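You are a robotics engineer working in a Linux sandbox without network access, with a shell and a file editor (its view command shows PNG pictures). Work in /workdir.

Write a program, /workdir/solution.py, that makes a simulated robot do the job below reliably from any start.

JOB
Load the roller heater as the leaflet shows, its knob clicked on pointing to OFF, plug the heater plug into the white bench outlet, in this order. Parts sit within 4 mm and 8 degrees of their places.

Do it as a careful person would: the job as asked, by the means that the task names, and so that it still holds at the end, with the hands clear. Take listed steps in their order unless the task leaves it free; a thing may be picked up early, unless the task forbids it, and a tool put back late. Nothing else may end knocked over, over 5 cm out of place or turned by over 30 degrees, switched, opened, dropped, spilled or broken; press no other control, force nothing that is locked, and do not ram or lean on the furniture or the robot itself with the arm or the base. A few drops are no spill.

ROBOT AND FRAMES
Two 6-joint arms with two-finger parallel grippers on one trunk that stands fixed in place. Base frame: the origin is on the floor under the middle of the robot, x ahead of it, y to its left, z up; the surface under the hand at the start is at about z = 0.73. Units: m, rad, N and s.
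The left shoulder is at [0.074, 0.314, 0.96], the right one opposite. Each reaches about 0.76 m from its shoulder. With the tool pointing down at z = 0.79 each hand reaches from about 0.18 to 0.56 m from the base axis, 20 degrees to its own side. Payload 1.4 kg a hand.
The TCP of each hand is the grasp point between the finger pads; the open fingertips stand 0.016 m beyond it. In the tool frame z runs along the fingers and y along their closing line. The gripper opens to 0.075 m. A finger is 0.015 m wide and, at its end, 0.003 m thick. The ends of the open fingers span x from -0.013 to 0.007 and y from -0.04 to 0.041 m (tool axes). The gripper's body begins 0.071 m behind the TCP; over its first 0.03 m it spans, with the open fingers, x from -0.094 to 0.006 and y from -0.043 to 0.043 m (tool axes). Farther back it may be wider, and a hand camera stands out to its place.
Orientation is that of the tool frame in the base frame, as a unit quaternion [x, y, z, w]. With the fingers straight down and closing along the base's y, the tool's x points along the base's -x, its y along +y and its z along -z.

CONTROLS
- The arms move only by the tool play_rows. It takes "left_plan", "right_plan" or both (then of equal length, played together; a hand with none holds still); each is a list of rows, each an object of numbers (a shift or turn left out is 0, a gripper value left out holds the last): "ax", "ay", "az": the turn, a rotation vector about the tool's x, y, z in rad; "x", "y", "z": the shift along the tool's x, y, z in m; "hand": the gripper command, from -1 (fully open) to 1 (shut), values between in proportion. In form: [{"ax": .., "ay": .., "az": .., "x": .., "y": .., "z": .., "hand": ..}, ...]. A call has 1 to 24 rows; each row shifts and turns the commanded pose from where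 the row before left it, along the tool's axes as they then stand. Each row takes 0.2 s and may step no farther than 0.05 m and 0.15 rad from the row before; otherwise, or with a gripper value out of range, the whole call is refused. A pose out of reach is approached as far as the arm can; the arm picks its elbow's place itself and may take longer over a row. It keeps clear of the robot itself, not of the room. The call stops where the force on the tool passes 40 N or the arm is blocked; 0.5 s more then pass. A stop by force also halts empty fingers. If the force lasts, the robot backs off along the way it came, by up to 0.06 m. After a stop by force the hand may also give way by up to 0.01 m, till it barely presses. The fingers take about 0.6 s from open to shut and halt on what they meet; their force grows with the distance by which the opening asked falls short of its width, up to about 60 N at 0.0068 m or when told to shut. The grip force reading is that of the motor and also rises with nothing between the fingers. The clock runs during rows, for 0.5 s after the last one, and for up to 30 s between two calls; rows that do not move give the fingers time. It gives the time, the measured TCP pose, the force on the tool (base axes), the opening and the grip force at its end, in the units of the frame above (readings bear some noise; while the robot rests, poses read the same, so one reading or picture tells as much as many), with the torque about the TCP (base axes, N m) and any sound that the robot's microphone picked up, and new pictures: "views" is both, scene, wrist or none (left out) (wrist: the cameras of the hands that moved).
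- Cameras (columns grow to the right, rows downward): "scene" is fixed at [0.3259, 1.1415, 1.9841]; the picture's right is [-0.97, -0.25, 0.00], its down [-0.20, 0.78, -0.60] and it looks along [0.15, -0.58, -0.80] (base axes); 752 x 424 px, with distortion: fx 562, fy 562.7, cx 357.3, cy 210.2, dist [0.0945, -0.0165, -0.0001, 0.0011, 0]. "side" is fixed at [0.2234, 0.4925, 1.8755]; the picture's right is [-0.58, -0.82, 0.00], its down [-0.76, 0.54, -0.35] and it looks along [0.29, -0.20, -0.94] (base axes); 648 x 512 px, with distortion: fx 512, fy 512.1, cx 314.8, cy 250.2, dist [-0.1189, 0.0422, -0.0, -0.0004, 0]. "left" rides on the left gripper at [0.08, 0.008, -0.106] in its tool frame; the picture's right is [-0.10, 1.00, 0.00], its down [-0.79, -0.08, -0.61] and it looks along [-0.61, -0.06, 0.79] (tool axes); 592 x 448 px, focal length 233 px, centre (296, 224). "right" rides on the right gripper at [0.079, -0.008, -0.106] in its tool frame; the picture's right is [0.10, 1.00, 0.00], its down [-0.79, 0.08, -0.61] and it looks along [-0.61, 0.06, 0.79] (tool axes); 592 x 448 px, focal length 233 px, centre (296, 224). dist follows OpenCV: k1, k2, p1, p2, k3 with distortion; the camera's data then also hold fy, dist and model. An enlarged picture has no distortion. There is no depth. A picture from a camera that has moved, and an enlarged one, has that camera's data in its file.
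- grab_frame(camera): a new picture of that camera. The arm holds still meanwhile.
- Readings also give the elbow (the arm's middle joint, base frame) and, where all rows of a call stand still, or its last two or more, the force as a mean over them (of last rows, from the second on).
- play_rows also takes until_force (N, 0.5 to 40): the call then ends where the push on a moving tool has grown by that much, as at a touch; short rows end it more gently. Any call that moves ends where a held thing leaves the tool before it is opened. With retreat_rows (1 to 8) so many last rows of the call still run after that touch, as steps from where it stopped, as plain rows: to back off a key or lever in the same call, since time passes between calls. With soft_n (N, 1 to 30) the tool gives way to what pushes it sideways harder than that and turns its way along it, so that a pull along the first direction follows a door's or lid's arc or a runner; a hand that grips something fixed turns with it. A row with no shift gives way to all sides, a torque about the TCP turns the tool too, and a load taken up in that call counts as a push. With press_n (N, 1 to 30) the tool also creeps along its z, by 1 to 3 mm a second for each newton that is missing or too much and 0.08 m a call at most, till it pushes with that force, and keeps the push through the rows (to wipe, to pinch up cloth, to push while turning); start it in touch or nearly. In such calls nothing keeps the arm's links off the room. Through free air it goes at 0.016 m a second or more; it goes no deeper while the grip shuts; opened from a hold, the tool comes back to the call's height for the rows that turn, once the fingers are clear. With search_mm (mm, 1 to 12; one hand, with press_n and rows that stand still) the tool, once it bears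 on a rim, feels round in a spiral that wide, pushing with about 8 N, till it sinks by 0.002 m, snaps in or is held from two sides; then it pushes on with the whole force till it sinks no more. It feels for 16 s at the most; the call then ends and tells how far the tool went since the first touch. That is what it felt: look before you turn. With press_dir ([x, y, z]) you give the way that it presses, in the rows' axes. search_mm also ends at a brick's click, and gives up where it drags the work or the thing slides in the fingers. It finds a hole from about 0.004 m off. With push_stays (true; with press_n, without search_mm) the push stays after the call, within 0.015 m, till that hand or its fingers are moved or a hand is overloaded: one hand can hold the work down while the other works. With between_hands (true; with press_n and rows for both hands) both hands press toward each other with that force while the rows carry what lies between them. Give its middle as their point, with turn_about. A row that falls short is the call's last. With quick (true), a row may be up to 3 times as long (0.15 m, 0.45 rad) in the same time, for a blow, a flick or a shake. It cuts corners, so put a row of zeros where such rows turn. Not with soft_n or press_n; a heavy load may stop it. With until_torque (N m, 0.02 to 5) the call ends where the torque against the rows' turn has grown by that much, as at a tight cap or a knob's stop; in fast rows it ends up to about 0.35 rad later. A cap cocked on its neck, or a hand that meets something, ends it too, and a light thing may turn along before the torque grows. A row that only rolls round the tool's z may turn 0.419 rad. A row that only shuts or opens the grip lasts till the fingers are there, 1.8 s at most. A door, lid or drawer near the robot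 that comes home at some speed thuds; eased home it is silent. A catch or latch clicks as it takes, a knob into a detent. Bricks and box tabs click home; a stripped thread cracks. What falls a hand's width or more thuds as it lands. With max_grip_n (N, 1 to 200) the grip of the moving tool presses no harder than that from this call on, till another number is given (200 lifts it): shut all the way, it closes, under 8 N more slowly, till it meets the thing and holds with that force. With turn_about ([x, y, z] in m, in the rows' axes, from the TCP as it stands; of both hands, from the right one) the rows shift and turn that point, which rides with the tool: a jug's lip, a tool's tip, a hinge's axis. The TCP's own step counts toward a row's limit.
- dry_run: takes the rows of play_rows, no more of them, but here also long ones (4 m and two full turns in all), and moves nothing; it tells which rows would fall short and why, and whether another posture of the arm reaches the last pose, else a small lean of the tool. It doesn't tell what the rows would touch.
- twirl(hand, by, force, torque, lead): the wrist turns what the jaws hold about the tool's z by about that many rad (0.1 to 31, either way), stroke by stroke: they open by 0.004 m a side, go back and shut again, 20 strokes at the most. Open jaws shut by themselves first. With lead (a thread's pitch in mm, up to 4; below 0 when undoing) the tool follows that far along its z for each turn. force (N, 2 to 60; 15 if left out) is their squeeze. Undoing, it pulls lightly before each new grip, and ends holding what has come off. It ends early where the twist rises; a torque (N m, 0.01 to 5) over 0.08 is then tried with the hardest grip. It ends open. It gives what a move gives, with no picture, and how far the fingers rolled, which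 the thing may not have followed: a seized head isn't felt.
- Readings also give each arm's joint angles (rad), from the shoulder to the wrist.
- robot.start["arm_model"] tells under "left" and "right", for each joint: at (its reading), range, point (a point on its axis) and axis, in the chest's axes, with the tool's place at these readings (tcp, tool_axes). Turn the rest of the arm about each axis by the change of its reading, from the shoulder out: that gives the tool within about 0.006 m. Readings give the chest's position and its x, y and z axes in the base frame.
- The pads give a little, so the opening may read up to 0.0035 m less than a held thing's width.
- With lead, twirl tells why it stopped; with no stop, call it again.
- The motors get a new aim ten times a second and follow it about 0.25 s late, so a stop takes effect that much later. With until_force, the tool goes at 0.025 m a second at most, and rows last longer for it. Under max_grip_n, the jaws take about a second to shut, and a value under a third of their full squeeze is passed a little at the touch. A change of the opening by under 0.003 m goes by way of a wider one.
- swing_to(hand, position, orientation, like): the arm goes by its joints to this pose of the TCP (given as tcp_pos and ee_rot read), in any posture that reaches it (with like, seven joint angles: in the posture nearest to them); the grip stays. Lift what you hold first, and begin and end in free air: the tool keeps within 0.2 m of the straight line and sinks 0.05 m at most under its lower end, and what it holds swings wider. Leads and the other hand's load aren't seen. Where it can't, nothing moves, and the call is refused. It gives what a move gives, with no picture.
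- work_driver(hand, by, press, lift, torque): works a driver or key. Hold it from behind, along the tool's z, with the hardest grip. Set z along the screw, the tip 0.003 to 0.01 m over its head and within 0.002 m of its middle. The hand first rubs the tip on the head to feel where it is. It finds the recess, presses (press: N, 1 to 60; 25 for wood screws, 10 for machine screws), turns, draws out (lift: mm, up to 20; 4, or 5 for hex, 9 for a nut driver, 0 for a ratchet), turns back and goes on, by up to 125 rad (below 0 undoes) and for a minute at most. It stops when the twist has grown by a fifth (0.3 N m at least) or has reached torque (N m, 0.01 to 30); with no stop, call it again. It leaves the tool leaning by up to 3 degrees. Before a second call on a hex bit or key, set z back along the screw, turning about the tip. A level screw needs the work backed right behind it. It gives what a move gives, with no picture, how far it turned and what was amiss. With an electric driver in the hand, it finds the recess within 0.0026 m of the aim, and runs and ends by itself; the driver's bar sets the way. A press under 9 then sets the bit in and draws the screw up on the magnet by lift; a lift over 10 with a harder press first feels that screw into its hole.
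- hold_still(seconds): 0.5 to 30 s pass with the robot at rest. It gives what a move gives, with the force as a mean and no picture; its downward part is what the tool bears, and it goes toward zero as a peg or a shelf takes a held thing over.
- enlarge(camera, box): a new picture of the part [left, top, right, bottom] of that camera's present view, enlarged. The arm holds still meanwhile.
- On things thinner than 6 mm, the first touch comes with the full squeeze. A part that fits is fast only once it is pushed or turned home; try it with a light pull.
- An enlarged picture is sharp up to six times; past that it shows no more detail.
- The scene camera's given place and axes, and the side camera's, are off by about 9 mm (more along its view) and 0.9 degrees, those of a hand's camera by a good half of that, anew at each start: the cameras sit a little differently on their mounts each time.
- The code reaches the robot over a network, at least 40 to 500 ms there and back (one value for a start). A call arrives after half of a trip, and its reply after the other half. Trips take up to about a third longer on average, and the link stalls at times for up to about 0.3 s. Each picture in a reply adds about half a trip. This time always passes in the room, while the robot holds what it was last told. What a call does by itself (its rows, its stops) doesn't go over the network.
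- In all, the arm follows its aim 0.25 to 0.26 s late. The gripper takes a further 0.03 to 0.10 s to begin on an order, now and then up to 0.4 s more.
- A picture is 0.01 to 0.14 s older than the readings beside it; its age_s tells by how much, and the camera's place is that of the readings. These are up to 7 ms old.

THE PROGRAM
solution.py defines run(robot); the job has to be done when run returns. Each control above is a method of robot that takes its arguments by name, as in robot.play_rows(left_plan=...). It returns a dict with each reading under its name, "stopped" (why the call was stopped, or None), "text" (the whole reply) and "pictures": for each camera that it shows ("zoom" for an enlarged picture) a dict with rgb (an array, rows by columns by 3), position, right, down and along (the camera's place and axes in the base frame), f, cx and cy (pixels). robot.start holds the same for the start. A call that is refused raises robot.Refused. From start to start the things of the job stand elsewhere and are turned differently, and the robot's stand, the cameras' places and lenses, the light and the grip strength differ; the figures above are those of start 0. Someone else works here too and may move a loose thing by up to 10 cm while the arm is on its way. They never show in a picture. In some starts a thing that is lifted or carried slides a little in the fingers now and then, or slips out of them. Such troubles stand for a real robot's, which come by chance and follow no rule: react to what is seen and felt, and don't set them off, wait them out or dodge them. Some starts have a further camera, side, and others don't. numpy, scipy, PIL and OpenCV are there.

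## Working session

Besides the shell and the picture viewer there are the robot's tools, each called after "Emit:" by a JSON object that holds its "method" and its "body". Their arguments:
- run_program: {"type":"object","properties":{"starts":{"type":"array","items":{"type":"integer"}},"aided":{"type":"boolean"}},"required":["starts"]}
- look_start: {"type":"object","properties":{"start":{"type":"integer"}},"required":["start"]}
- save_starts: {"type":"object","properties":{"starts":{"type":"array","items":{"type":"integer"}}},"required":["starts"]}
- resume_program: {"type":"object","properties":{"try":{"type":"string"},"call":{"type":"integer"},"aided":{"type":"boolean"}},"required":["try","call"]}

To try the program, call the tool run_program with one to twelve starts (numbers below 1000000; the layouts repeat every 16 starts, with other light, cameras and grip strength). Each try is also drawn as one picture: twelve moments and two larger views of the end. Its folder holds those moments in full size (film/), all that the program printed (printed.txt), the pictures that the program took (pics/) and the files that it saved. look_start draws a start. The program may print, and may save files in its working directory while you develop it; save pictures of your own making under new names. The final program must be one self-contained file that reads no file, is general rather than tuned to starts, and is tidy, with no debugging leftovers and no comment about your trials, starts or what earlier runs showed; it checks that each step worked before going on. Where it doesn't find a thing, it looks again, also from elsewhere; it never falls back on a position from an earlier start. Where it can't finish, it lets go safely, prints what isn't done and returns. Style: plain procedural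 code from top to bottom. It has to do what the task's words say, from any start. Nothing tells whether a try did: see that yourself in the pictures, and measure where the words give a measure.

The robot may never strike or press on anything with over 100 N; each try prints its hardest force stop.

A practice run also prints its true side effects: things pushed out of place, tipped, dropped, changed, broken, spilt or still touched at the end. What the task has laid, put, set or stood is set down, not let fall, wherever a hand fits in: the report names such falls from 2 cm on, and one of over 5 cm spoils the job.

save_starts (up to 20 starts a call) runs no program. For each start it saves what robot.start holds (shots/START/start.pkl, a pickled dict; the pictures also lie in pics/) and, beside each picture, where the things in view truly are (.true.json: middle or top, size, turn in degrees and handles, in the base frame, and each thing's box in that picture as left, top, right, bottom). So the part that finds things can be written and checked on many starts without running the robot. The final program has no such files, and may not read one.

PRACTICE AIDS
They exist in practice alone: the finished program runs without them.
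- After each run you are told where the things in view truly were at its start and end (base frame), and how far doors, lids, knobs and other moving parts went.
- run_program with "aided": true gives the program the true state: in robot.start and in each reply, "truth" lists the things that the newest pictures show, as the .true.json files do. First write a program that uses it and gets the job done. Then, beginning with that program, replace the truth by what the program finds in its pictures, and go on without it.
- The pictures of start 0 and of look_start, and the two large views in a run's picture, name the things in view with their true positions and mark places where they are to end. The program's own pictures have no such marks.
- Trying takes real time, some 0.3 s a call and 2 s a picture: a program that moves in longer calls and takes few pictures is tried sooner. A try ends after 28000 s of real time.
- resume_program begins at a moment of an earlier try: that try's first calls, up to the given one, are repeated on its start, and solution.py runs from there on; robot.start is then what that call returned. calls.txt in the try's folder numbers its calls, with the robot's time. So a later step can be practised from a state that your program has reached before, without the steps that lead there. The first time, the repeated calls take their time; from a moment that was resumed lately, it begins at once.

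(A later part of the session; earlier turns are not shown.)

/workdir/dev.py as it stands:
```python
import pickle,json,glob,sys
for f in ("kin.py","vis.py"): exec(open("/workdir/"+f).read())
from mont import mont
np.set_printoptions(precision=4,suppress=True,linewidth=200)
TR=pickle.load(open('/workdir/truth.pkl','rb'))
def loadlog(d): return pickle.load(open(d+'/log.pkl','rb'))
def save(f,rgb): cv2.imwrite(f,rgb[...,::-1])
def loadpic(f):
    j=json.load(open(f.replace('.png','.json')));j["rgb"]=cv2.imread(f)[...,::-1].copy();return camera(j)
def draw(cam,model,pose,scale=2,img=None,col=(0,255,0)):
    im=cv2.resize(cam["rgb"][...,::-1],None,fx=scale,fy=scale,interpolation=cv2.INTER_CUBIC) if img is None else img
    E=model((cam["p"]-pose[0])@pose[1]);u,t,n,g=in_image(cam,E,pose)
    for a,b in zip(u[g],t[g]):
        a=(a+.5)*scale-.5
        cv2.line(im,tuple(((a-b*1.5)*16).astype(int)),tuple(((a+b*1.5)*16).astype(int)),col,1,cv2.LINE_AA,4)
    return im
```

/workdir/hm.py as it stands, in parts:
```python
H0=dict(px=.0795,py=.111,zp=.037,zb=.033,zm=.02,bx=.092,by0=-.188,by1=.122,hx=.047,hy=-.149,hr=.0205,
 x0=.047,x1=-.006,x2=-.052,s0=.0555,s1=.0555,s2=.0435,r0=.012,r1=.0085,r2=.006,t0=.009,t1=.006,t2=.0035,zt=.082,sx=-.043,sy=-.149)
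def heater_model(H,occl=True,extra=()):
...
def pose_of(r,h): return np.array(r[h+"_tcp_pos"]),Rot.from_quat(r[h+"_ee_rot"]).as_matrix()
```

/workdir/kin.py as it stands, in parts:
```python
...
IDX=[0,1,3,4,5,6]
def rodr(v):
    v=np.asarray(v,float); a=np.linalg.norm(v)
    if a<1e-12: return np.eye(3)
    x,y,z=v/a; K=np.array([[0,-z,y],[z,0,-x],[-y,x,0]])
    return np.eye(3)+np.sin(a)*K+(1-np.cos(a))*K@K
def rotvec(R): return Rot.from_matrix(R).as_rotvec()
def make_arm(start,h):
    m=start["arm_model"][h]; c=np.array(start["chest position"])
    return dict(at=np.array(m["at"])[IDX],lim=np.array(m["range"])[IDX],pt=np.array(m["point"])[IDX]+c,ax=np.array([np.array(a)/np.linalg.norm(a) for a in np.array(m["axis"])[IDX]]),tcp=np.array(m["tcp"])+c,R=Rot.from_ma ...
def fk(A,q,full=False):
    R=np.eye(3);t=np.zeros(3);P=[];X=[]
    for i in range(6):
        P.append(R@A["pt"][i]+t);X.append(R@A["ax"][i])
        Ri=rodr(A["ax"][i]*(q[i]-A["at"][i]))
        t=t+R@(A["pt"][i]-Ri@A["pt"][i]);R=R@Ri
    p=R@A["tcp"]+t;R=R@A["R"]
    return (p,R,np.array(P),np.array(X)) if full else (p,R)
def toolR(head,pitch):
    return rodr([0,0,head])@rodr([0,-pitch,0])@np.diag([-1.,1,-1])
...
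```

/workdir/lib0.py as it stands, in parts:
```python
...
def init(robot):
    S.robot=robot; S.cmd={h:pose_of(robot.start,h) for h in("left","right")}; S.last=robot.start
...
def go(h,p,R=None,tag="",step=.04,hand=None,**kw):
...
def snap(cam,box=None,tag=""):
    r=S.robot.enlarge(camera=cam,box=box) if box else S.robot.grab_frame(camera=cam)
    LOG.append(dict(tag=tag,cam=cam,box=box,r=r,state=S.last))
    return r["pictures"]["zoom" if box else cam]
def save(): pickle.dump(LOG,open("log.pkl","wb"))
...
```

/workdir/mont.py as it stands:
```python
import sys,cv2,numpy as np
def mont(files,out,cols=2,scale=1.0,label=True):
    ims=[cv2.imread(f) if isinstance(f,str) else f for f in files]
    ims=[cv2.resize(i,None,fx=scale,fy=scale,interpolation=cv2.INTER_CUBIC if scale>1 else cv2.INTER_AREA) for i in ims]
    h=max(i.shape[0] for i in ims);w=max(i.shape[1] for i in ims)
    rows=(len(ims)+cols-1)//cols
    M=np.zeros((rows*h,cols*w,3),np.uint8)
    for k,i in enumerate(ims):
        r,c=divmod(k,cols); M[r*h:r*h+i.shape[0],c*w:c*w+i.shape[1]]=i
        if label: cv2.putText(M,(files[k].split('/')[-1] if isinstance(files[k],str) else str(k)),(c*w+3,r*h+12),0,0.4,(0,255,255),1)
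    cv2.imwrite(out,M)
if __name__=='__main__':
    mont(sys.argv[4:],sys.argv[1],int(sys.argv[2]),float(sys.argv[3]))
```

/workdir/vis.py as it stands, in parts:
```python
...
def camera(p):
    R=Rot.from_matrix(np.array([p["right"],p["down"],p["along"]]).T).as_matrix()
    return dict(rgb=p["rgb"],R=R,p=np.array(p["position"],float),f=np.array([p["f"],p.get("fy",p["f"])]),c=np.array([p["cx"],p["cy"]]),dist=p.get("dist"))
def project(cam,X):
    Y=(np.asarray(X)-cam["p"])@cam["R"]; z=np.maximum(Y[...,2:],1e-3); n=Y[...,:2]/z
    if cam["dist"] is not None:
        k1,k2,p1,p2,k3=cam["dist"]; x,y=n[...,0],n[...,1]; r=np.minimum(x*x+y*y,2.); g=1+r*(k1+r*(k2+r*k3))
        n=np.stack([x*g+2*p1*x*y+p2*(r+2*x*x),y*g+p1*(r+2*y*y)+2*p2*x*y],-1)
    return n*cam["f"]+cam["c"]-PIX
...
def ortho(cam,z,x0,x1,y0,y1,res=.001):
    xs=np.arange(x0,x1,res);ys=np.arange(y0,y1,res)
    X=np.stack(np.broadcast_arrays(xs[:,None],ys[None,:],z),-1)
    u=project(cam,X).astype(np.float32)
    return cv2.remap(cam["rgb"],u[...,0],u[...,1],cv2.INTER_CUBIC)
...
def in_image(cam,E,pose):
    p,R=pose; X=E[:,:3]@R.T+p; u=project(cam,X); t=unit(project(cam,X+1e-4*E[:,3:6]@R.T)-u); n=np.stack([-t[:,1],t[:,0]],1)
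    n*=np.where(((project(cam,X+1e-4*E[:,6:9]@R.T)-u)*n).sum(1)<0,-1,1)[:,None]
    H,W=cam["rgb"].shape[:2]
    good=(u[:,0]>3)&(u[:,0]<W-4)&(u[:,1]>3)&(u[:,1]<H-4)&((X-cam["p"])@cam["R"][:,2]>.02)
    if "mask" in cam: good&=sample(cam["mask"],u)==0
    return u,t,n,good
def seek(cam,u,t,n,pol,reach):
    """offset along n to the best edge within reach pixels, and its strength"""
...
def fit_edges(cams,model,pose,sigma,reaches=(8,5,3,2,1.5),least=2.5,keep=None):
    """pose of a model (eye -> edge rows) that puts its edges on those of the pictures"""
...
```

View /workdir/tmp/a.png

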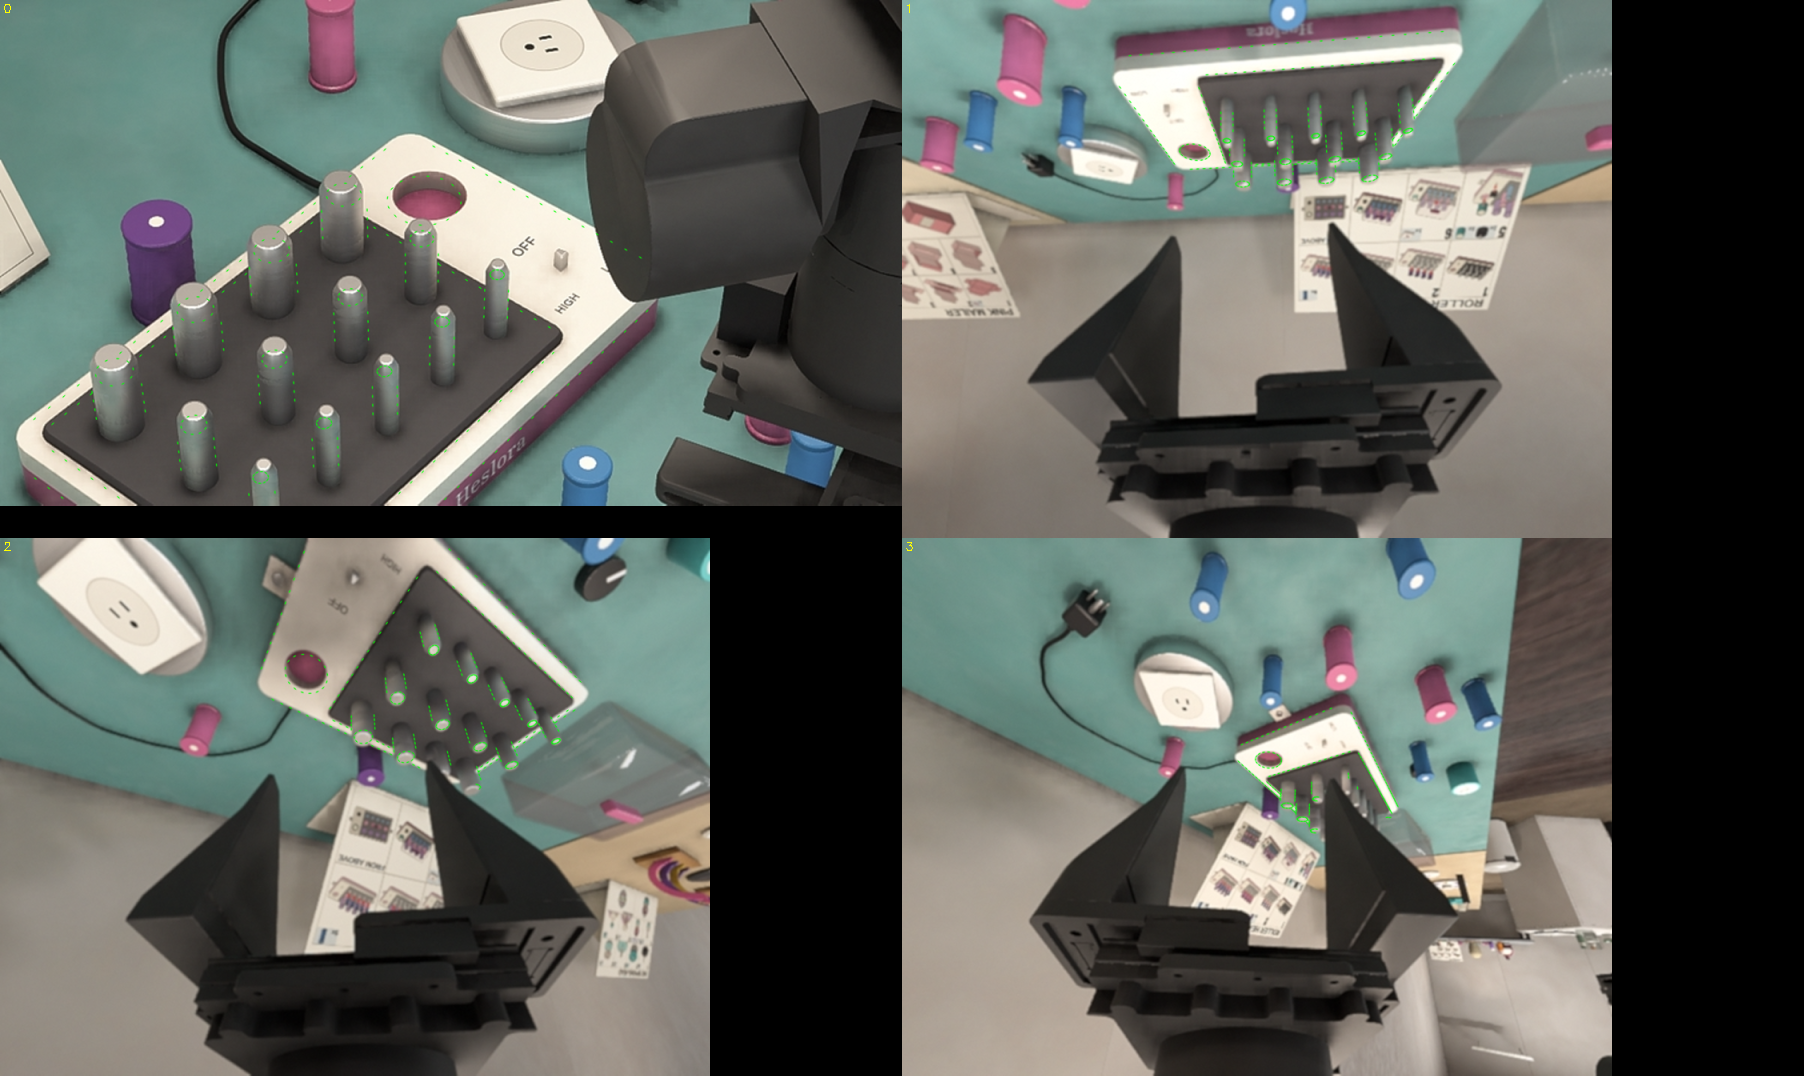

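```bash
cd /workdir; cat >> dev.py <<'EOF'
def shape_ba(groups,make,H,names,iters=((6,2),(4,2),(3,2),(2,2)),least=2.5,sig=.003,log=True):
    """groups: dicts with cams, pose, sigma, optional w; make(H,occl)->model"""
    H=dict(H)
    for reach,rep in iters:
      for _ in range(rep):
        M=make(H,True);M0=make(H,False);Ms=[make({**H,k:H[k]+1e-5},False) for k in names]
        As=np.eye(len(names))/sig**2;bs=np.zeros(len(names));shs=[]
        for g in groups:
            pose,sh,n,A=fit_edges(g['cams'],M,g['pose'],g['sigma'],(reach,),least);g['pose']=pose;shs.append(sh);g['sh']=sh
            J=[];r=[];w=[]
            for cam in g['cams']:
                eye=(cam['p']-pose[0])@pose[1];E=M0(eye);V=M(eye)
                vs={tuple(x) for x in V[:,:3].round(7)};vis=np.array([tuple(x) in vs for x in E[:,:3].round(7)])
                u,t,n,good=in_image(cam,E,pose);good&=vis
                if not good.any(): continue
                E,u,t,n=E[good],u[good],t[good],n[good];off,gg=seek(cam,u,t,n,E[:,9],reach)
                L=E[:,:3]@pose[1].T;X=L+pose[0]
                G=np.stack([((project(cam,X+1e-5*e)-u)*n).sum(1)/1e-5 for e in np.eye(3)],1)
                Js=np.stack([(G*((m(eye)[good,:3]-E[:,:3])@pose[1].T)).sum(1)/1e-5 for m in Ms],1);Js[np.abs(Js)>2e4]=0
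                s=max(.5,reach/3);J.append(np.hstack([G,np.cross(L,G),Js]));r.append(off);w.append(g.get('w',1)*np.clip((gg-least)/(3*least),0,1)/(1+(off/s)**2)**2/(2*s)**2)
            if not J: continue
            J,r,w=np.vstack(J),np.concatenate(r),np.concatenate(w)
            A=J.T@(J*w[:,None]);b=J.T@(w*r);A[:6,:6]+=np.diag(1/np.array(g['sigma'])**2)
            K=np.linalg.solve(A[:6,:6],A[:6,6:]);As+=A[6:,6:]-A[6:,:6]@K;bs+=b[6:]-K.T@b[:6]
        d=np.linalg.solve(As,bs)
        for k,v in zip(names,d): H[k]+=v
      if log: print(reach,np.mean(shs).round(3),{k:round(float(H[k])*1e3,2) for k in names})
    return H
EOF
cat > t2.py <<'EOF'
exec(open('dev.py').read());exec(open('hm.py').read())
C=pickle.load(open('cal.pkl','rb'))
H=dict(H0,zp=.044,zb=.04,zm=.026,zt=.092)
G=[]
for s,o in C.items():
    if s!=1: G.append(dict(cams=o['fixed'],pose=o['pose'],sigma=[.01,.01,1e-5,1e-5,1e-5,.1],w=6))
    for v in o['views'][:26:2]:
        v['g']=dict(cams=[v['cam']],pose=(v['pose'][0]-[0,0,.007],v['pose'][1]),sigma=[.02]*3+[.06]*3);G.append(v['g'])
H=shape_ba(G,heater_model,H,list(H),((6,3),(4,3),(3,3),(2,4),(1.5,4)))
pickle.dump(H,open('H.pkl','wb'))
M=heater_model(H)
print([g['pose'][0] for g in G if 'w' in g])
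mont([draw(G[13]['cams'][0],M,G[13]['pose'],1.5),draw(G[13]['cams'][1],M,G[13]['pose'],1.5),draw(G[15]['cams'][0],M,G[15]['pose'],2.5)[:600,200:1300],draw(G[17]['cams'][0],M,G[17]['pose'],2.5)[:600,200:1300]],'tmp/a.png',2,.8)
EOF
time python3 t2.py
```

```text
6 0.832 {'px': 79.86, 'py': 110.87, 'zp': 40.75, 'zb': 37.03, 'zm': 22.22, 'bx': 91.92, 'by0': -187.99, 'by1': 122.04, 'hx': 44.94, 'hy': -150.89, 'hr': 20.44, 'x0': 49.07, 'x1': -4.9, 'x2': -51.94, 's0': 55.06, 's1': 55.13, 's2': 43.08, 'r0': 11.42, 'r1': 8.37, 'r2': 5.91, 't0': 8.85, 't1': 5.95, 't2': 3.41, 'zt': 90.16, 'sx': -43.0, 'sy': -149.0}
4 0.854 {'px': 79.85, 'py': 110.87, 'zp': 40.7, 'zb': 36.92, 'zm': 22.19, 'bx': 91.94, 'by0': -188.04, 'by1': 122.11, 'hx': 44.92, 'hy': -150.93, 'hr': 20.43, 'x0': 49.1, 'x1': -4.86, 'x2': -51.92, 's0': 55.04, 's1': 55.09, 's2': 43.07, 'r0': 11.42, 'r1': 8.45, 'r2': 5.94, 't0': 8.84, 't1': 5.95, 't2': 3.43, 'zt': 90.14, 'sx': -43.0, 'sy': -149.0}
3 0.858 {'px': 79.83, 'py': 110.85, 'zp': 40.68, 'zb': 36.88, 'zm': 22.22, 'bx': 91.95, 'by0': -188.03, 'by1': 122.1, 'hx': 44.93, 'hy': -150.94, 'hr': 20.41, 'x0': 49.07, 'x1': -4.84, 'x2': -51.9, 's0': 55.04, 's1': 55.08, 's2': 43.07, 'r0': 11.42, 'r1': 8.46, 'r2': 5.95, 't0': 8.83, 't1': 5.97, 't2': 3.44, 'zt': 90.1, 'sx': -43.0, 'sy': -149.0}
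2 0.853 {'px': 79.83, 'py': 110.85, 'zp': 40.59, 'zb': 36.79, 'zm': 22.2, 'bx': 91.96, 'by0': -188.04, 'by1': 122.09, 'hx': 44.95, 'hy': -150.95, 'hr': 20.4, 'x0': 49.01, 'x1': -4.82, 'x2': -51.87, 's0': 55.03, 's1': 55.09, 's2': 43.07, 'r0': 11.43, 'r1': 8.47, 'r2': 5.96, 't0': 8.81, 't1': 5.99, 't2': 3.44, 'zt': 90.05, 'sx': -43.0, 'sy': -149.0}
1.5 0.85 {'px': 79.85, 'py': 110.87, 'zp': 40.49, 'zb': 36.71, 'zm': 22.11, 'bx': 91.96, 'by0': -188.05, 'by1': 122.08, 'hx': 44.98, 'hy': -150.97, 'hr': 20.43, 'x0': 49.0, 'x1': -4.82, 'x2': -51.87, 's0': 55.04, 's1': 55.1, 's2': 43.07, 'r0': 11.44, 'r1': 8.47, 'r2': 5.97, 't0': 8.81, 't1': 6.0, 't2': 3.45, 'zt': 90.0, 'sx': -43.0, 'sy': -149.0}
[array([0.5596, 0.3532, 0.73  ]), array([0.5947, 0.2475, 0.73  ]), array([0.5957, 0.2474, 0.73  ])]
real	5m29.146s
user	5m11.645s
sys	0m1.545s
```

View /workdir/tmp/a.png

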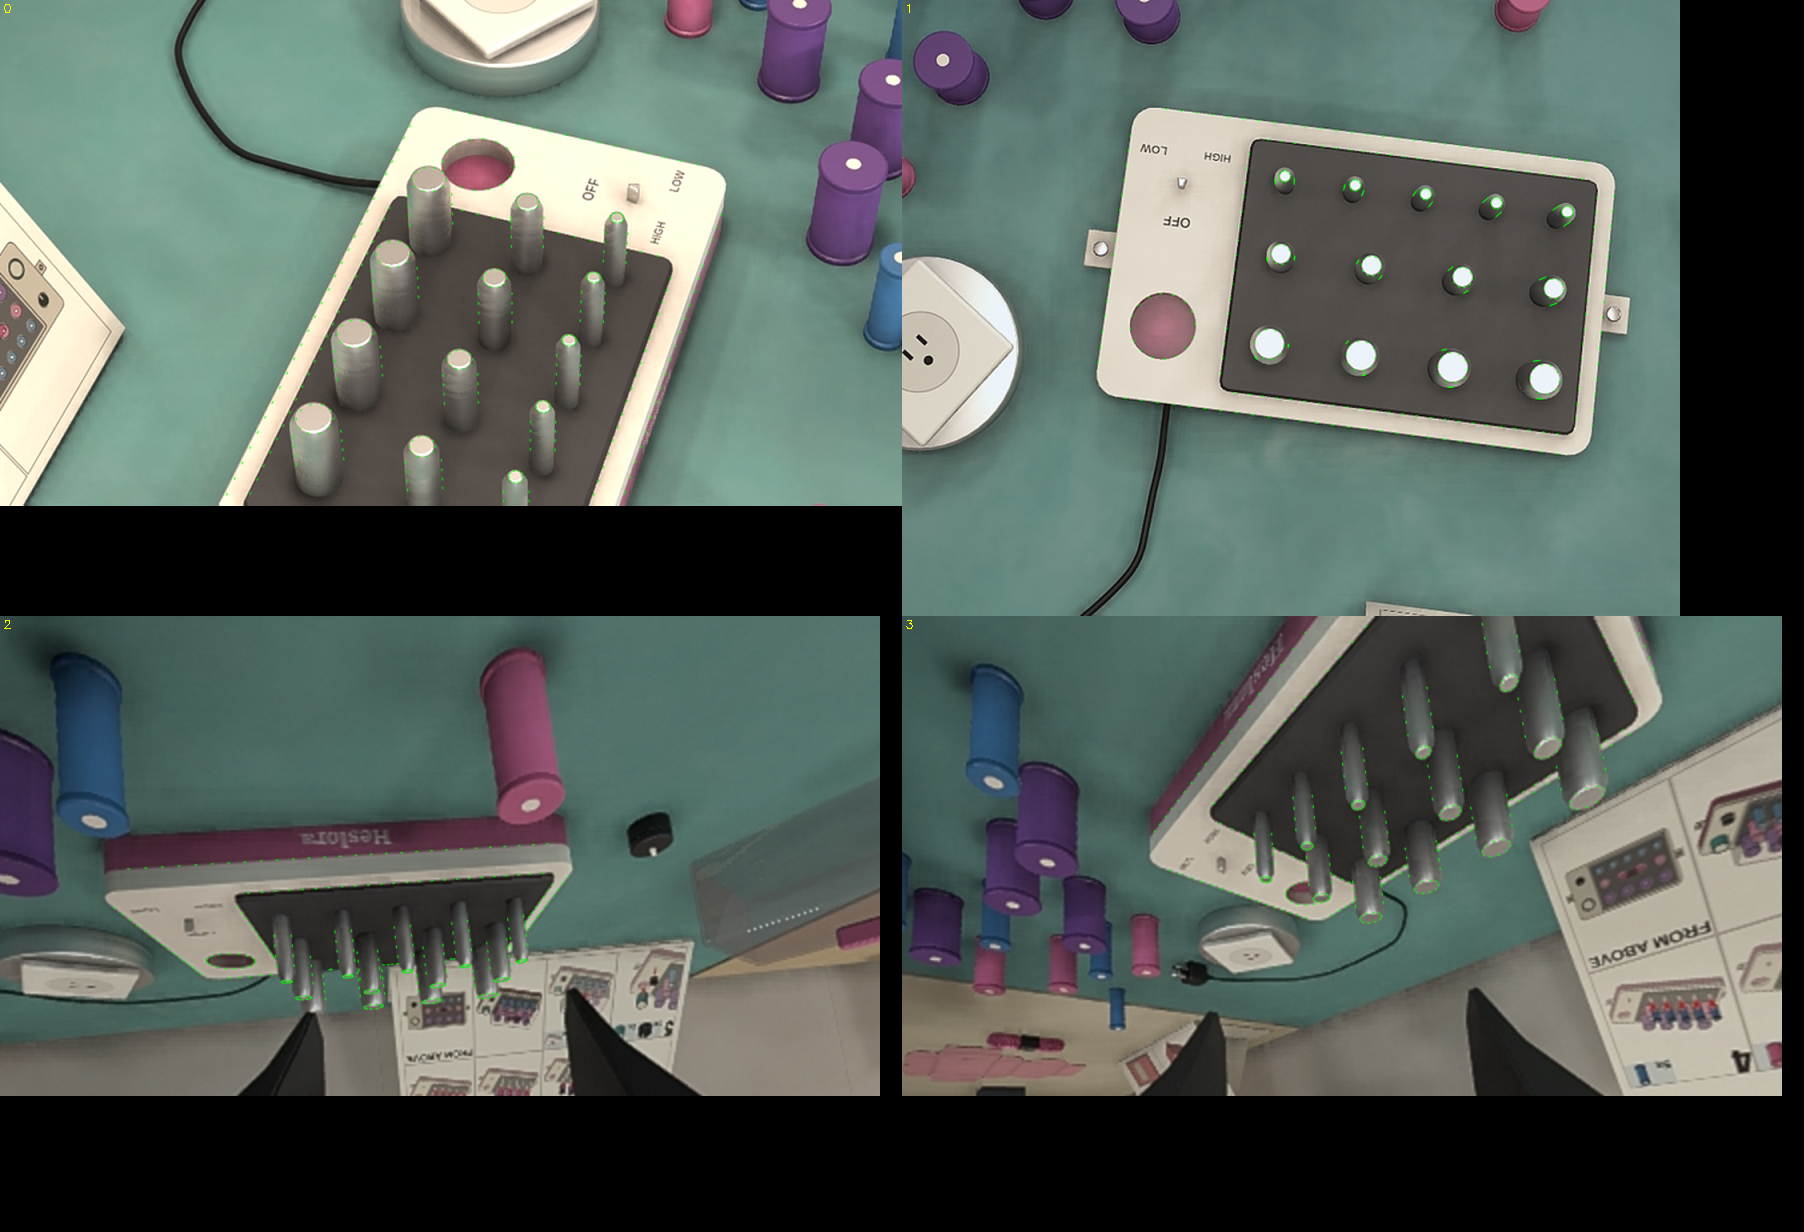

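```bash
cd /workdir
cat > t3.py <<'EOF'
exec(open('dev.py').read());exec(open('hm.py').read())
C=pickle.load(open('cal.pkl','rb'))
H=dict(px=.0799,py=.1109,zp=.040,zb=.0362,zm=.0216,bx=.092,by0=-.188,by1=.122,hx=.045,hy=-.151,hr=.0205,
 x0=.049,x1=-.005,x2=-.052,s0=.055,s1=.055,s2=.043,r0=.0115,r1=.0085,r2=.006,t0=.0089,t1=.006,t2=.0035,zt=.0895)
pickle.dump(H,open('H.pkl','wb'))
M=heater_model(H);D={}
for s,o in C.items():
    pose,sh,n,A=fit_edges(o['fixed'][(1 if s==1 else 0):],M,o['pose'],[.03,.03,1e-5,1e-5,1e-5,.2],(5,3,2))
    D[s]=dict(pose=pose,v=[])
    for v in o['views']:
        c=v['cam'];p2,sh,n,A=fit_edges([c],M,(v['pose'][0]-[0,0,.005],v['pose'][1]),[.02]*3+[.06]*3);c.pop('img')
        D[s]['v'].append(dict(h=v['h'],pose=p2,sh=sh,n=n,A=A,cp=c['p'],cR=c['R'],tool=pose_of(v['state'],v['h']),q=np.array(v['state'][v['h']+'_joint angles'])[IDX]))
    print(s,' '.join('%.2f'%v['sh'] for v in D[s]['v']))
pickle.dump(D,open('cal2.pkl','wb'))
EOF
python3 t3.py
cat > t4.py <<'EOF'
exec(open('dev.py').read())
D=pickle.load(open('cal2.pkl','rb'))
for s,d in D.items():
  hp,hR=d['pose']
  for h in('left','right'):
    V=[v for v in d['v'] if v['h']==h and v['sh']>.7]
    E=[]
    for v in V:
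        Q=hR@v['pose'][1].T; tp=hp+Q@(v['tool'][0]-v['pose'][0])
        E.append(np.r_[(tp-v['tool'][0])*1e3,np.degrees(v['tool'][1].T@rotvec(Q))])
    E=np.array(E);print(s,h,len(V),'mean',E.mean(0).round(2),'sd',E.std(0).round(2))
    v=V[0];print('    handeye',v['tool'][1].T@(v['cp']-v['tool'][0]),rotvec(v['tool'][1].T@v['cR']))
EOF
python3 t4.py
```

```text
1 0.80 0.87 0.91 0.91 0.83 0.89 0.75 0.80 0.78 0.75 0.78 0.72 0.84 0.66 0.86 0.69 0.66 0.83 0.80 0.76 0.84 0.78 0.83 0.90 0.75 0.92 0.89 0.78 0.76 0.83 0.84 0.73 0.81 0.47 0.75 0.77 0.83 0.79
3 0.90 0.87 0.75 0.94 0.86 0.87 0.87 0.94 0.88 0.90 0.87 0.86 0.74 0.91 0.83 0.95 0.87 0.86 0.91 0.90 0.92 0.86 0.94 0.94 0.92 0.94 0.88 0.83 0.85 0.84 0.85 0.83 0.87 0.86 0.87 0.85 0.91 0.87
14 0.86 0.84 0.90 0.93 0.82 0.77 0.82 0.92 0.88 0.87 0.89 0.82 0.67 0.93 0.94 0.77 0.94 0.84 0.79 0.78 0.82 0.88 0.88 0.67 0.92 0.75 0.86 0.92 0.81 0.79 0.90 0.80 0.79 0.89 0.74 0.87 0.78 0.79
7 0.88 0.94 0.94 0.89 0.89 0.87 0.95 0.90 0.90 0.91 0.78 0.92 0.88 0.89 0.89 0.95 0.94 0.94 0.90 0.86 0.94 0.83 0.93 0.92 0.94 0.92 0.85 0.76 0.82 0.83 0.35 0.83 0.81 0.88 0.85 0.87 0.90 0.90
1 left 23 mean [ 3.82  0.23  2.82 -0.14  0.38 -3.96] sd [1.32 2.8  1.42 0.14 0.26 0.14]
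    handeye [ 0.0801  0.0085 -0.1061] [-0.4964 -0.5474  1.5994]
1 right 11 mean [  4.3  -14.55  -8.88  -1.86   4.54  -2.55] sd [3.23 4.71 5.75 0.98 0.87 0.85]
    handeye [ 0.08   -0.0075 -0.1062] [-0.534  -0.4826  1.4154]
3 left 26 mean [ 2.67 -1.62  1.92 -1.21 -0.18  2.95] sd [1.64 2.93 2.   0.7  1.24 0.33]
    handeye [ 0.0809  0.0063 -0.1062] [-0.4969 -0.547   1.5998]
3 right 12 mean [  8.9   -2.16 -11.24   0.81   3.84  -0.79] sd [3.28 3.66 2.8  1.34 0.71 1.2 ]
    handeye [ 0.0801 -0.0074 -0.1058] [-0.534  -0.4859  1.4146]
14 left 24 mean [ 1.48 -2.4   5.05 -0.97 -1.05  0.7 ] sd [1.64 1.39 1.83 0.67 1.05 0.28]
    handeye [ 0.0789  0.0077 -0.1054] [-0.494  -0.5476  1.6036]
14 right 12 mean [  5.77  -2.22 -12.43   0.01   1.7    0.04] sd [2.62 3.29 2.91 0.72 0.53 0.72]
    handeye [ 0.0791 -0.0074 -0.1062] [-0.534  -0.4816  1.4179]
7 left 26 mean [ 5.28  1.5   2.79  1.82 -1.14 -0.96] sd [1.42 2.14 3.   0.82 1.59 0.21]
    handeye [ 0.0801  0.009  -0.1064] [-0.4987 -0.5464  1.6025]
7 right 11 mean [  2.28 -17.12  -2.74   0.37   4.22   3.13] sd [2.57 2.69 1.87 1.6  0.72 1.43]
    handeye [ 0.0797 -0.0075 -0.1059] [-0.5321 -0.4833  1.4151]
```

```bash
cd /workdir; cat > t4.py <<'EOF'
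exec(open('dev.py').read())
D=pickle.load(open('cal2.pkl','rb'))
def torque(p,R,P,X):
    ms=[(1.2,(P[1]+P[2])/2,1),(1.0,(P[2]+P[3])/2,2),(.45,P[4]*.5+P[3]*.5,3),(.4,P[5],4),(.7,p-.1*R[:,2]-.04*R[:,0],5)]
    return np.array([sum(np.cross(c-P[i],[0,0,-9.81*m])@X[i] for m,c,l in ms if l>=i) for i in range(6)])
def run(s,h,use,show=False):
    d=D[s];st=pickle.load(open(f'shots/{s}/start.pkl','rb'));A=make_arm(st,h);hp,hR=d['pose']
    V=[v for v in d['v'] if v['h']==h and v['sh']>.7]
    pre=[]
    for v in V:
        p,R,P,X=fk(A,v['q'],True);pre.append((P,X,torque(p,R,P,X)))
    def pred(x,v,P,X,tau):
        dq=x[:6]+x[12:18]*tau*use[0]+x[18:24]*np.tanh(tau/.05)*use[1]
        p,R=v['cp']+v['cR']@x[6:9],v['cR']@rodr(x[9:12])
        for i in range(5,-1,-1):
            Q=rodr(X[i]*dq[i]);p=P[i]+Q@(p-P[i]);R=Q@R
        return p,R
    def errs(x):
        out=[]
        for v,(P,X,tau) in zip(V,pre):
            p,R=pred(x,v,P,X,tau);Q=v['cR']@R.T
            h2=(hp+x[24:27]*use[2],rodr([0,0,x[27]*use[2]])@hR)
            out.append(np.r_[v['cp']+Q@(h2[0]-p)-v['pose'][0],rotvec(Q@h2[1]@v['pose'][1].T)])
        return np.array(out)
    Ls=[np.linalg.cholesky(np.linalg.inv(np.linalg.inv(v['A'])+np.diag([.0004]*3+[.001]*3)**2)).T for v in V]
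    sg=np.r_[[.04]*6,[.004]*3,[.006]*3,[.01]*6,[.01]*6,[.002]*3,.004]
    r=least_squares(lambda x:np.r_[np.concatenate([L@e for L,e in zip(Ls,errs(x))]),x/sg],np.zeros(28),x_scale=sg,max_nfev=4)
    e=errs(r.x);x=r.x
    print(s,h,use,'rms mm',(np.sqrt((e[:,:3]**2).mean(0))*1e3).round(2),'deg',np.degrees(np.sqrt((e[:,3:]**2).mean(0))).round(2))
    if show: print('   off',np.degrees(x[:6]).round(2),'he',(x[6:9]*1e3).round(1),np.degrees(x[9:12]).round(2),'c',np.degrees(x[12:18]).round(2),'b',np.degrees(x[18:24]).round(2),(x[24:]*1e3).round(1))
for s in D:
    for h in('left','right'):
        run(s,h,(0,0,0));run(s,h,(1,1,1),True)
EOF
time python3 t4.py
```

```text
1 left (0, 0, 0) rms mm [0.57 1.12 0.83] deg [0.2  0.19 0.14]
1 left (1, 1, 1) rms mm [0.65 1.03 0.62] deg [0.2  0.18 0.13]
   off [-0.18 -0.72  0.74 -0.01 -0.15  3.73] he [1.7 4.5 3.8] [0.16 0.21 0.05] c [-0.    0.03 -0.04  0.37 -0.02  0.  ] b [ 0.   -0.04  0.05 -0.    0.14  0.02] [-3.1 -1.  -0.1  1. ]
1 right (0, 0, 0) rms mm [3.22 6.08 5.08] deg [0.57 0.67 0.33]
1 right (1, 1, 1) rms mm [2.86 5.46 4.43] deg [0.6  0.6  0.32]
   off [-1.24  1.06 -3.49  5.29 -0.57 -3.95] he [-1.4  0.2 -2.1] [-0.13  0.54  0.32] c [-0.    0.08 -0.03  1.96 -0.23  0.  ] b [-0.    0.07 -0.22  0.33  0.09  0.  ] [-3.4 -1.8  0.4 -5.1]
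3 left (0, 0, 0) rms mm [1.01 1.5  0.67] deg [0.17 0.13 0.1 ]
3 left (1, 1, 1) rms mm [0.35 0.81 0.44] deg [0.18 0.12 0.09]
   off [ 0.72 -0.71  1.5   0.16  2.15 -2.33] he [-2.7  1.5  1.7] [-0.49 -0.12  0.11] c [ 0.    0.04 -0.16  0.41 -0.03  0.  ] b [-0.   -0.04  0.09  0.01  0.02  0.05] [-5.1  1.4 -1.9 -3.7]
3 right (0, 0, 0) rms mm [1.43 2.37 1.59] deg [0.12 0.36 0.18]
3 right (1, 1, 1) rms mm [1.08 1.26 0.72] deg [0.17 0.3  0.12]
   off [-0.12  1.41  0.82  3.41  1.1  -0.81] he [-0.6  1.3  7.6] [-0.03 -0.35 -0.3 ] c [ 0.   -0.03 -0.34  0.73  0.84 -0.  ] b [ 0.    0.09  0.05  0.2  -0.02 -0.02] [-6.  -3.4  0.3 -8.8]
14 left (0, 0, 0) rms mm [0.58 0.79 1.25] deg [0.16 0.14 0.12]
14 left (1, 1, 1) rms mm [0.36 0.65 0.46] deg [0.11 0.1  0.09]
   off [ 0.5  -0.94  0.7  -1.16  1.65 -0.43] he [-0.9  2.6  3. ] [-0.67  0.02  0.08] c [ 0.    0.05 -0.01  0.35  0.12 -0.  ] b [ 0.   -0.06  0.04  0.17  0.12 -0.  ] [ 1.8  1.8 -1.4 -4.1]
14 right (0, 0, 0) rms mm [1.18 1.34 1.05] deg [0.18 0.24 0.1 ]
14 right (1, 1, 1) rms mm [0.89 1.22 0.75] deg [0.23 0.22 0.12]
   off [-0.84  0.21 -0.79  1.26 -1.15 -0.6 ] he [-0.9 -6.   5.9] [ 0.12 -0.46 -0.33] c [-0.    0.02  0.2   0.02 -0.13  0.  ] b [-0.    0.01 -0.05  0.08 -0.    0.01] [-4.  -2.9 -2.  -2.2]
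7 left (0, 0, 0) rms mm [0.63 0.92 0.95] deg [0.2  0.14 0.12]
7 left (1, 1, 1) rms mm [0.31 0.84 0.43] deg [0.16 0.09 0.11]
   off [-1.   -0.39  0.76 -1.05 -3.09  0.32] he [1.7 2.  5.5] [-0.46  0.17  0.13] c [-0.    0.04 -0.05  0.39 -0.09 -0.  ] b [ 0.   -0.02  0.05 -0.06  0.05 -0.06] [ 1.6 -1.9 -2.4  3.6]
7 right (0, 0, 0) rms mm [1.85 2.87 1.47] deg [0.23 0.2  0.22]
7 right (1, 1, 1) rms mm [1.15 1.43 0.6 ] deg [0.24 0.13 0.18]
   off [-0.37  1.46 -1.55  3.34  1.51  2.04] he [-4.   6.1 -8.1] [ 0.42 -0.27 -0.08] c [ 0.   -0.04  0.12  0.56  0.3   0.  ] b [ 0.    0.09 -0.1   0.21 -0.02  0.01] [-6.4 -2.4 -1.6 -8.7]
real	0m23.395s
user	0m23.131s
sys	0m0.204s
```

```bash
cd /workdir
cat > t5.py <<'EOF'
exec(open('dev.py').read())
import collections
S=collections.defaultdict(list);B=[]
for s in range(16):
    st=pickle.load(open(f'shots/{s}/start.pkl','rb'))
    for c,p in st['pictures'].items():
        cam=camera(p);o=ortho(cam,.73,.35,.8,-.2,.7,.01).reshape(-1,3).astype(float)
        g=o[(o[:,1]>1.12*o[:,0])&(o[:,1]>50)]
        if len(g)<200: print('few',s,c,len(g));continue
        b=np.median(g,0);B.append(b)
        for t in json.load(open(f'shots/{s}/pics/000_{c}.true.json'))['things']:
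            l,tp,r,bt=t['box'];q=p['rgb'][tp:bt,l:r].astype(float)
            if q.size<200 or 'cover' in t['name']: continue
            h,w=q.shape[:2];q=q[h//4:h-h//4,w//4:w-w//4].reshape(-1,3)
            m=np.log((np.median(q,0)+2)/(b+2));S[t['name']].append([m[0]-m[1],m[2]-m[1],m[1]])
B=np.array(B);print('bench',np.percentile(B,[0,10,50,90,100],axis=0),np.percentile(np.log(B[:,[0,2]]/B[:,1:2]),[0,10,50,90,100],axis=0))
for k,v in S.items(): print(k,len(v),np.percentile(v,[10,30,50,70,90],axis=0).T.round(2).tolist())
EOF
python3 t5.py; python3 mont.py tmp/a.png 4 .7 $(for i in 1 2 4 5 8 9 13 15; do echo shots/$i/pics/000_left.png; done)
```

```text
Traceback (most recent call last):
  File "/workdir/t5.py", line 12, in <module>
    l,tp,r,bt=t['box'];q=p['rgb'][tp:bt,l:r].astype(float)
              ~^^^^^^^
KeyError: 'box'
```

View /workdir/tmp/a.png

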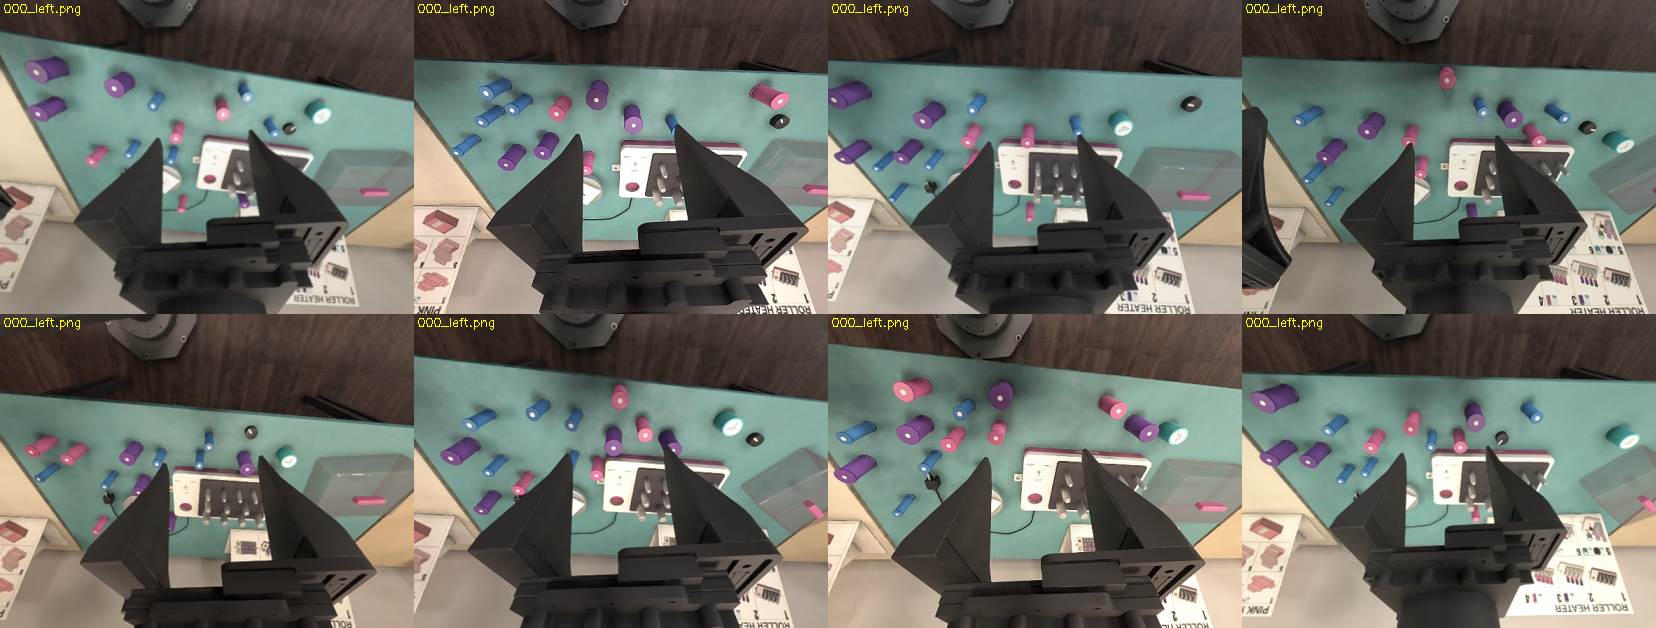

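```bash
cd /workdir; sed -i "s/            l,tp,r,bt=t\['box'\]/            if 'box' not in t: continue\n            l,tp,r,bt=t['box']/" t5.py; python3 t5.py
cat > exp.py <<'EOF'
def run(robot):
    init(robot)
    park={"left":[.25,.52,.98],"right":[.25,-.45,.98]}
    for h in park: go(h,park[h],toolR(0,0))
    for h,y in (("left",.15),("right",-.25)):
        go(h,[.5,y,1.03],toolR(0,D(62)))
        snap(h,tag="fing"); snap(h,[111,150,481,430],tag="fing")
        go(h,[.5,y,1.03],hand=0);go(h,[.5,y,1.03])
        snap(h,[148,150,444,374],tag="fing")
        go(h,park[h],toolR(0,0),hand=-1)
    save()
EOF
cat kin.py lib0.py exp.py > solution.py
```

```text
bench [[ 75.   95.   87. ]
 [ 87.  115.  108.3]
 [107.5 137.  130. ]
 [129.7 162.5 152. ]
 [141.  177.  167. ]] [[-0.496  -0.1664]
 [-0.3044 -0.1023]
 [-0.2624 -0.0641]
 [-0.2026 -0.0388]
 [-0.1411  0.0253]]
large heated roller 239 [[0.56, 0.62, 0.64, 0.66, 0.69], [0.45, 0.58, 0.64, 0.66, 0.69], [-1.03, -0.9, -0.81, -0.7, -0.49]]
medium heated roller 236 [[0.76, 0.83, 0.86, 0.88, 0.92], [0.26, 0.32, 0.35, 0.36, 0.38], [-0.73, -0.59, -0.51, -0.41, -0.23]]
small heated roller 298 [[-0.28, -0.26, -0.24, -0.21, -0.11], [0.29, 0.34, 0.36, 0.38, 0.4], [-0.56, -0.46, -0.39, -0.32, -0.2]]
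roller pin pot 53 [[-0.46, -0.27, 0.14, 0.2, 0.27], [-0.01, 0.01, 0.02, 0.03, 0.05], [-0.21, 0.1, 0.33, 0.46, 0.56]]
heat knob 55 [[0.28, 0.31, 0.33, 0.34, 0.35], [-0.02, -0.01, -0.0, 0.01, 0.02], [-0.9, -0.79, -0.7, -0.62, -0.44]]
```

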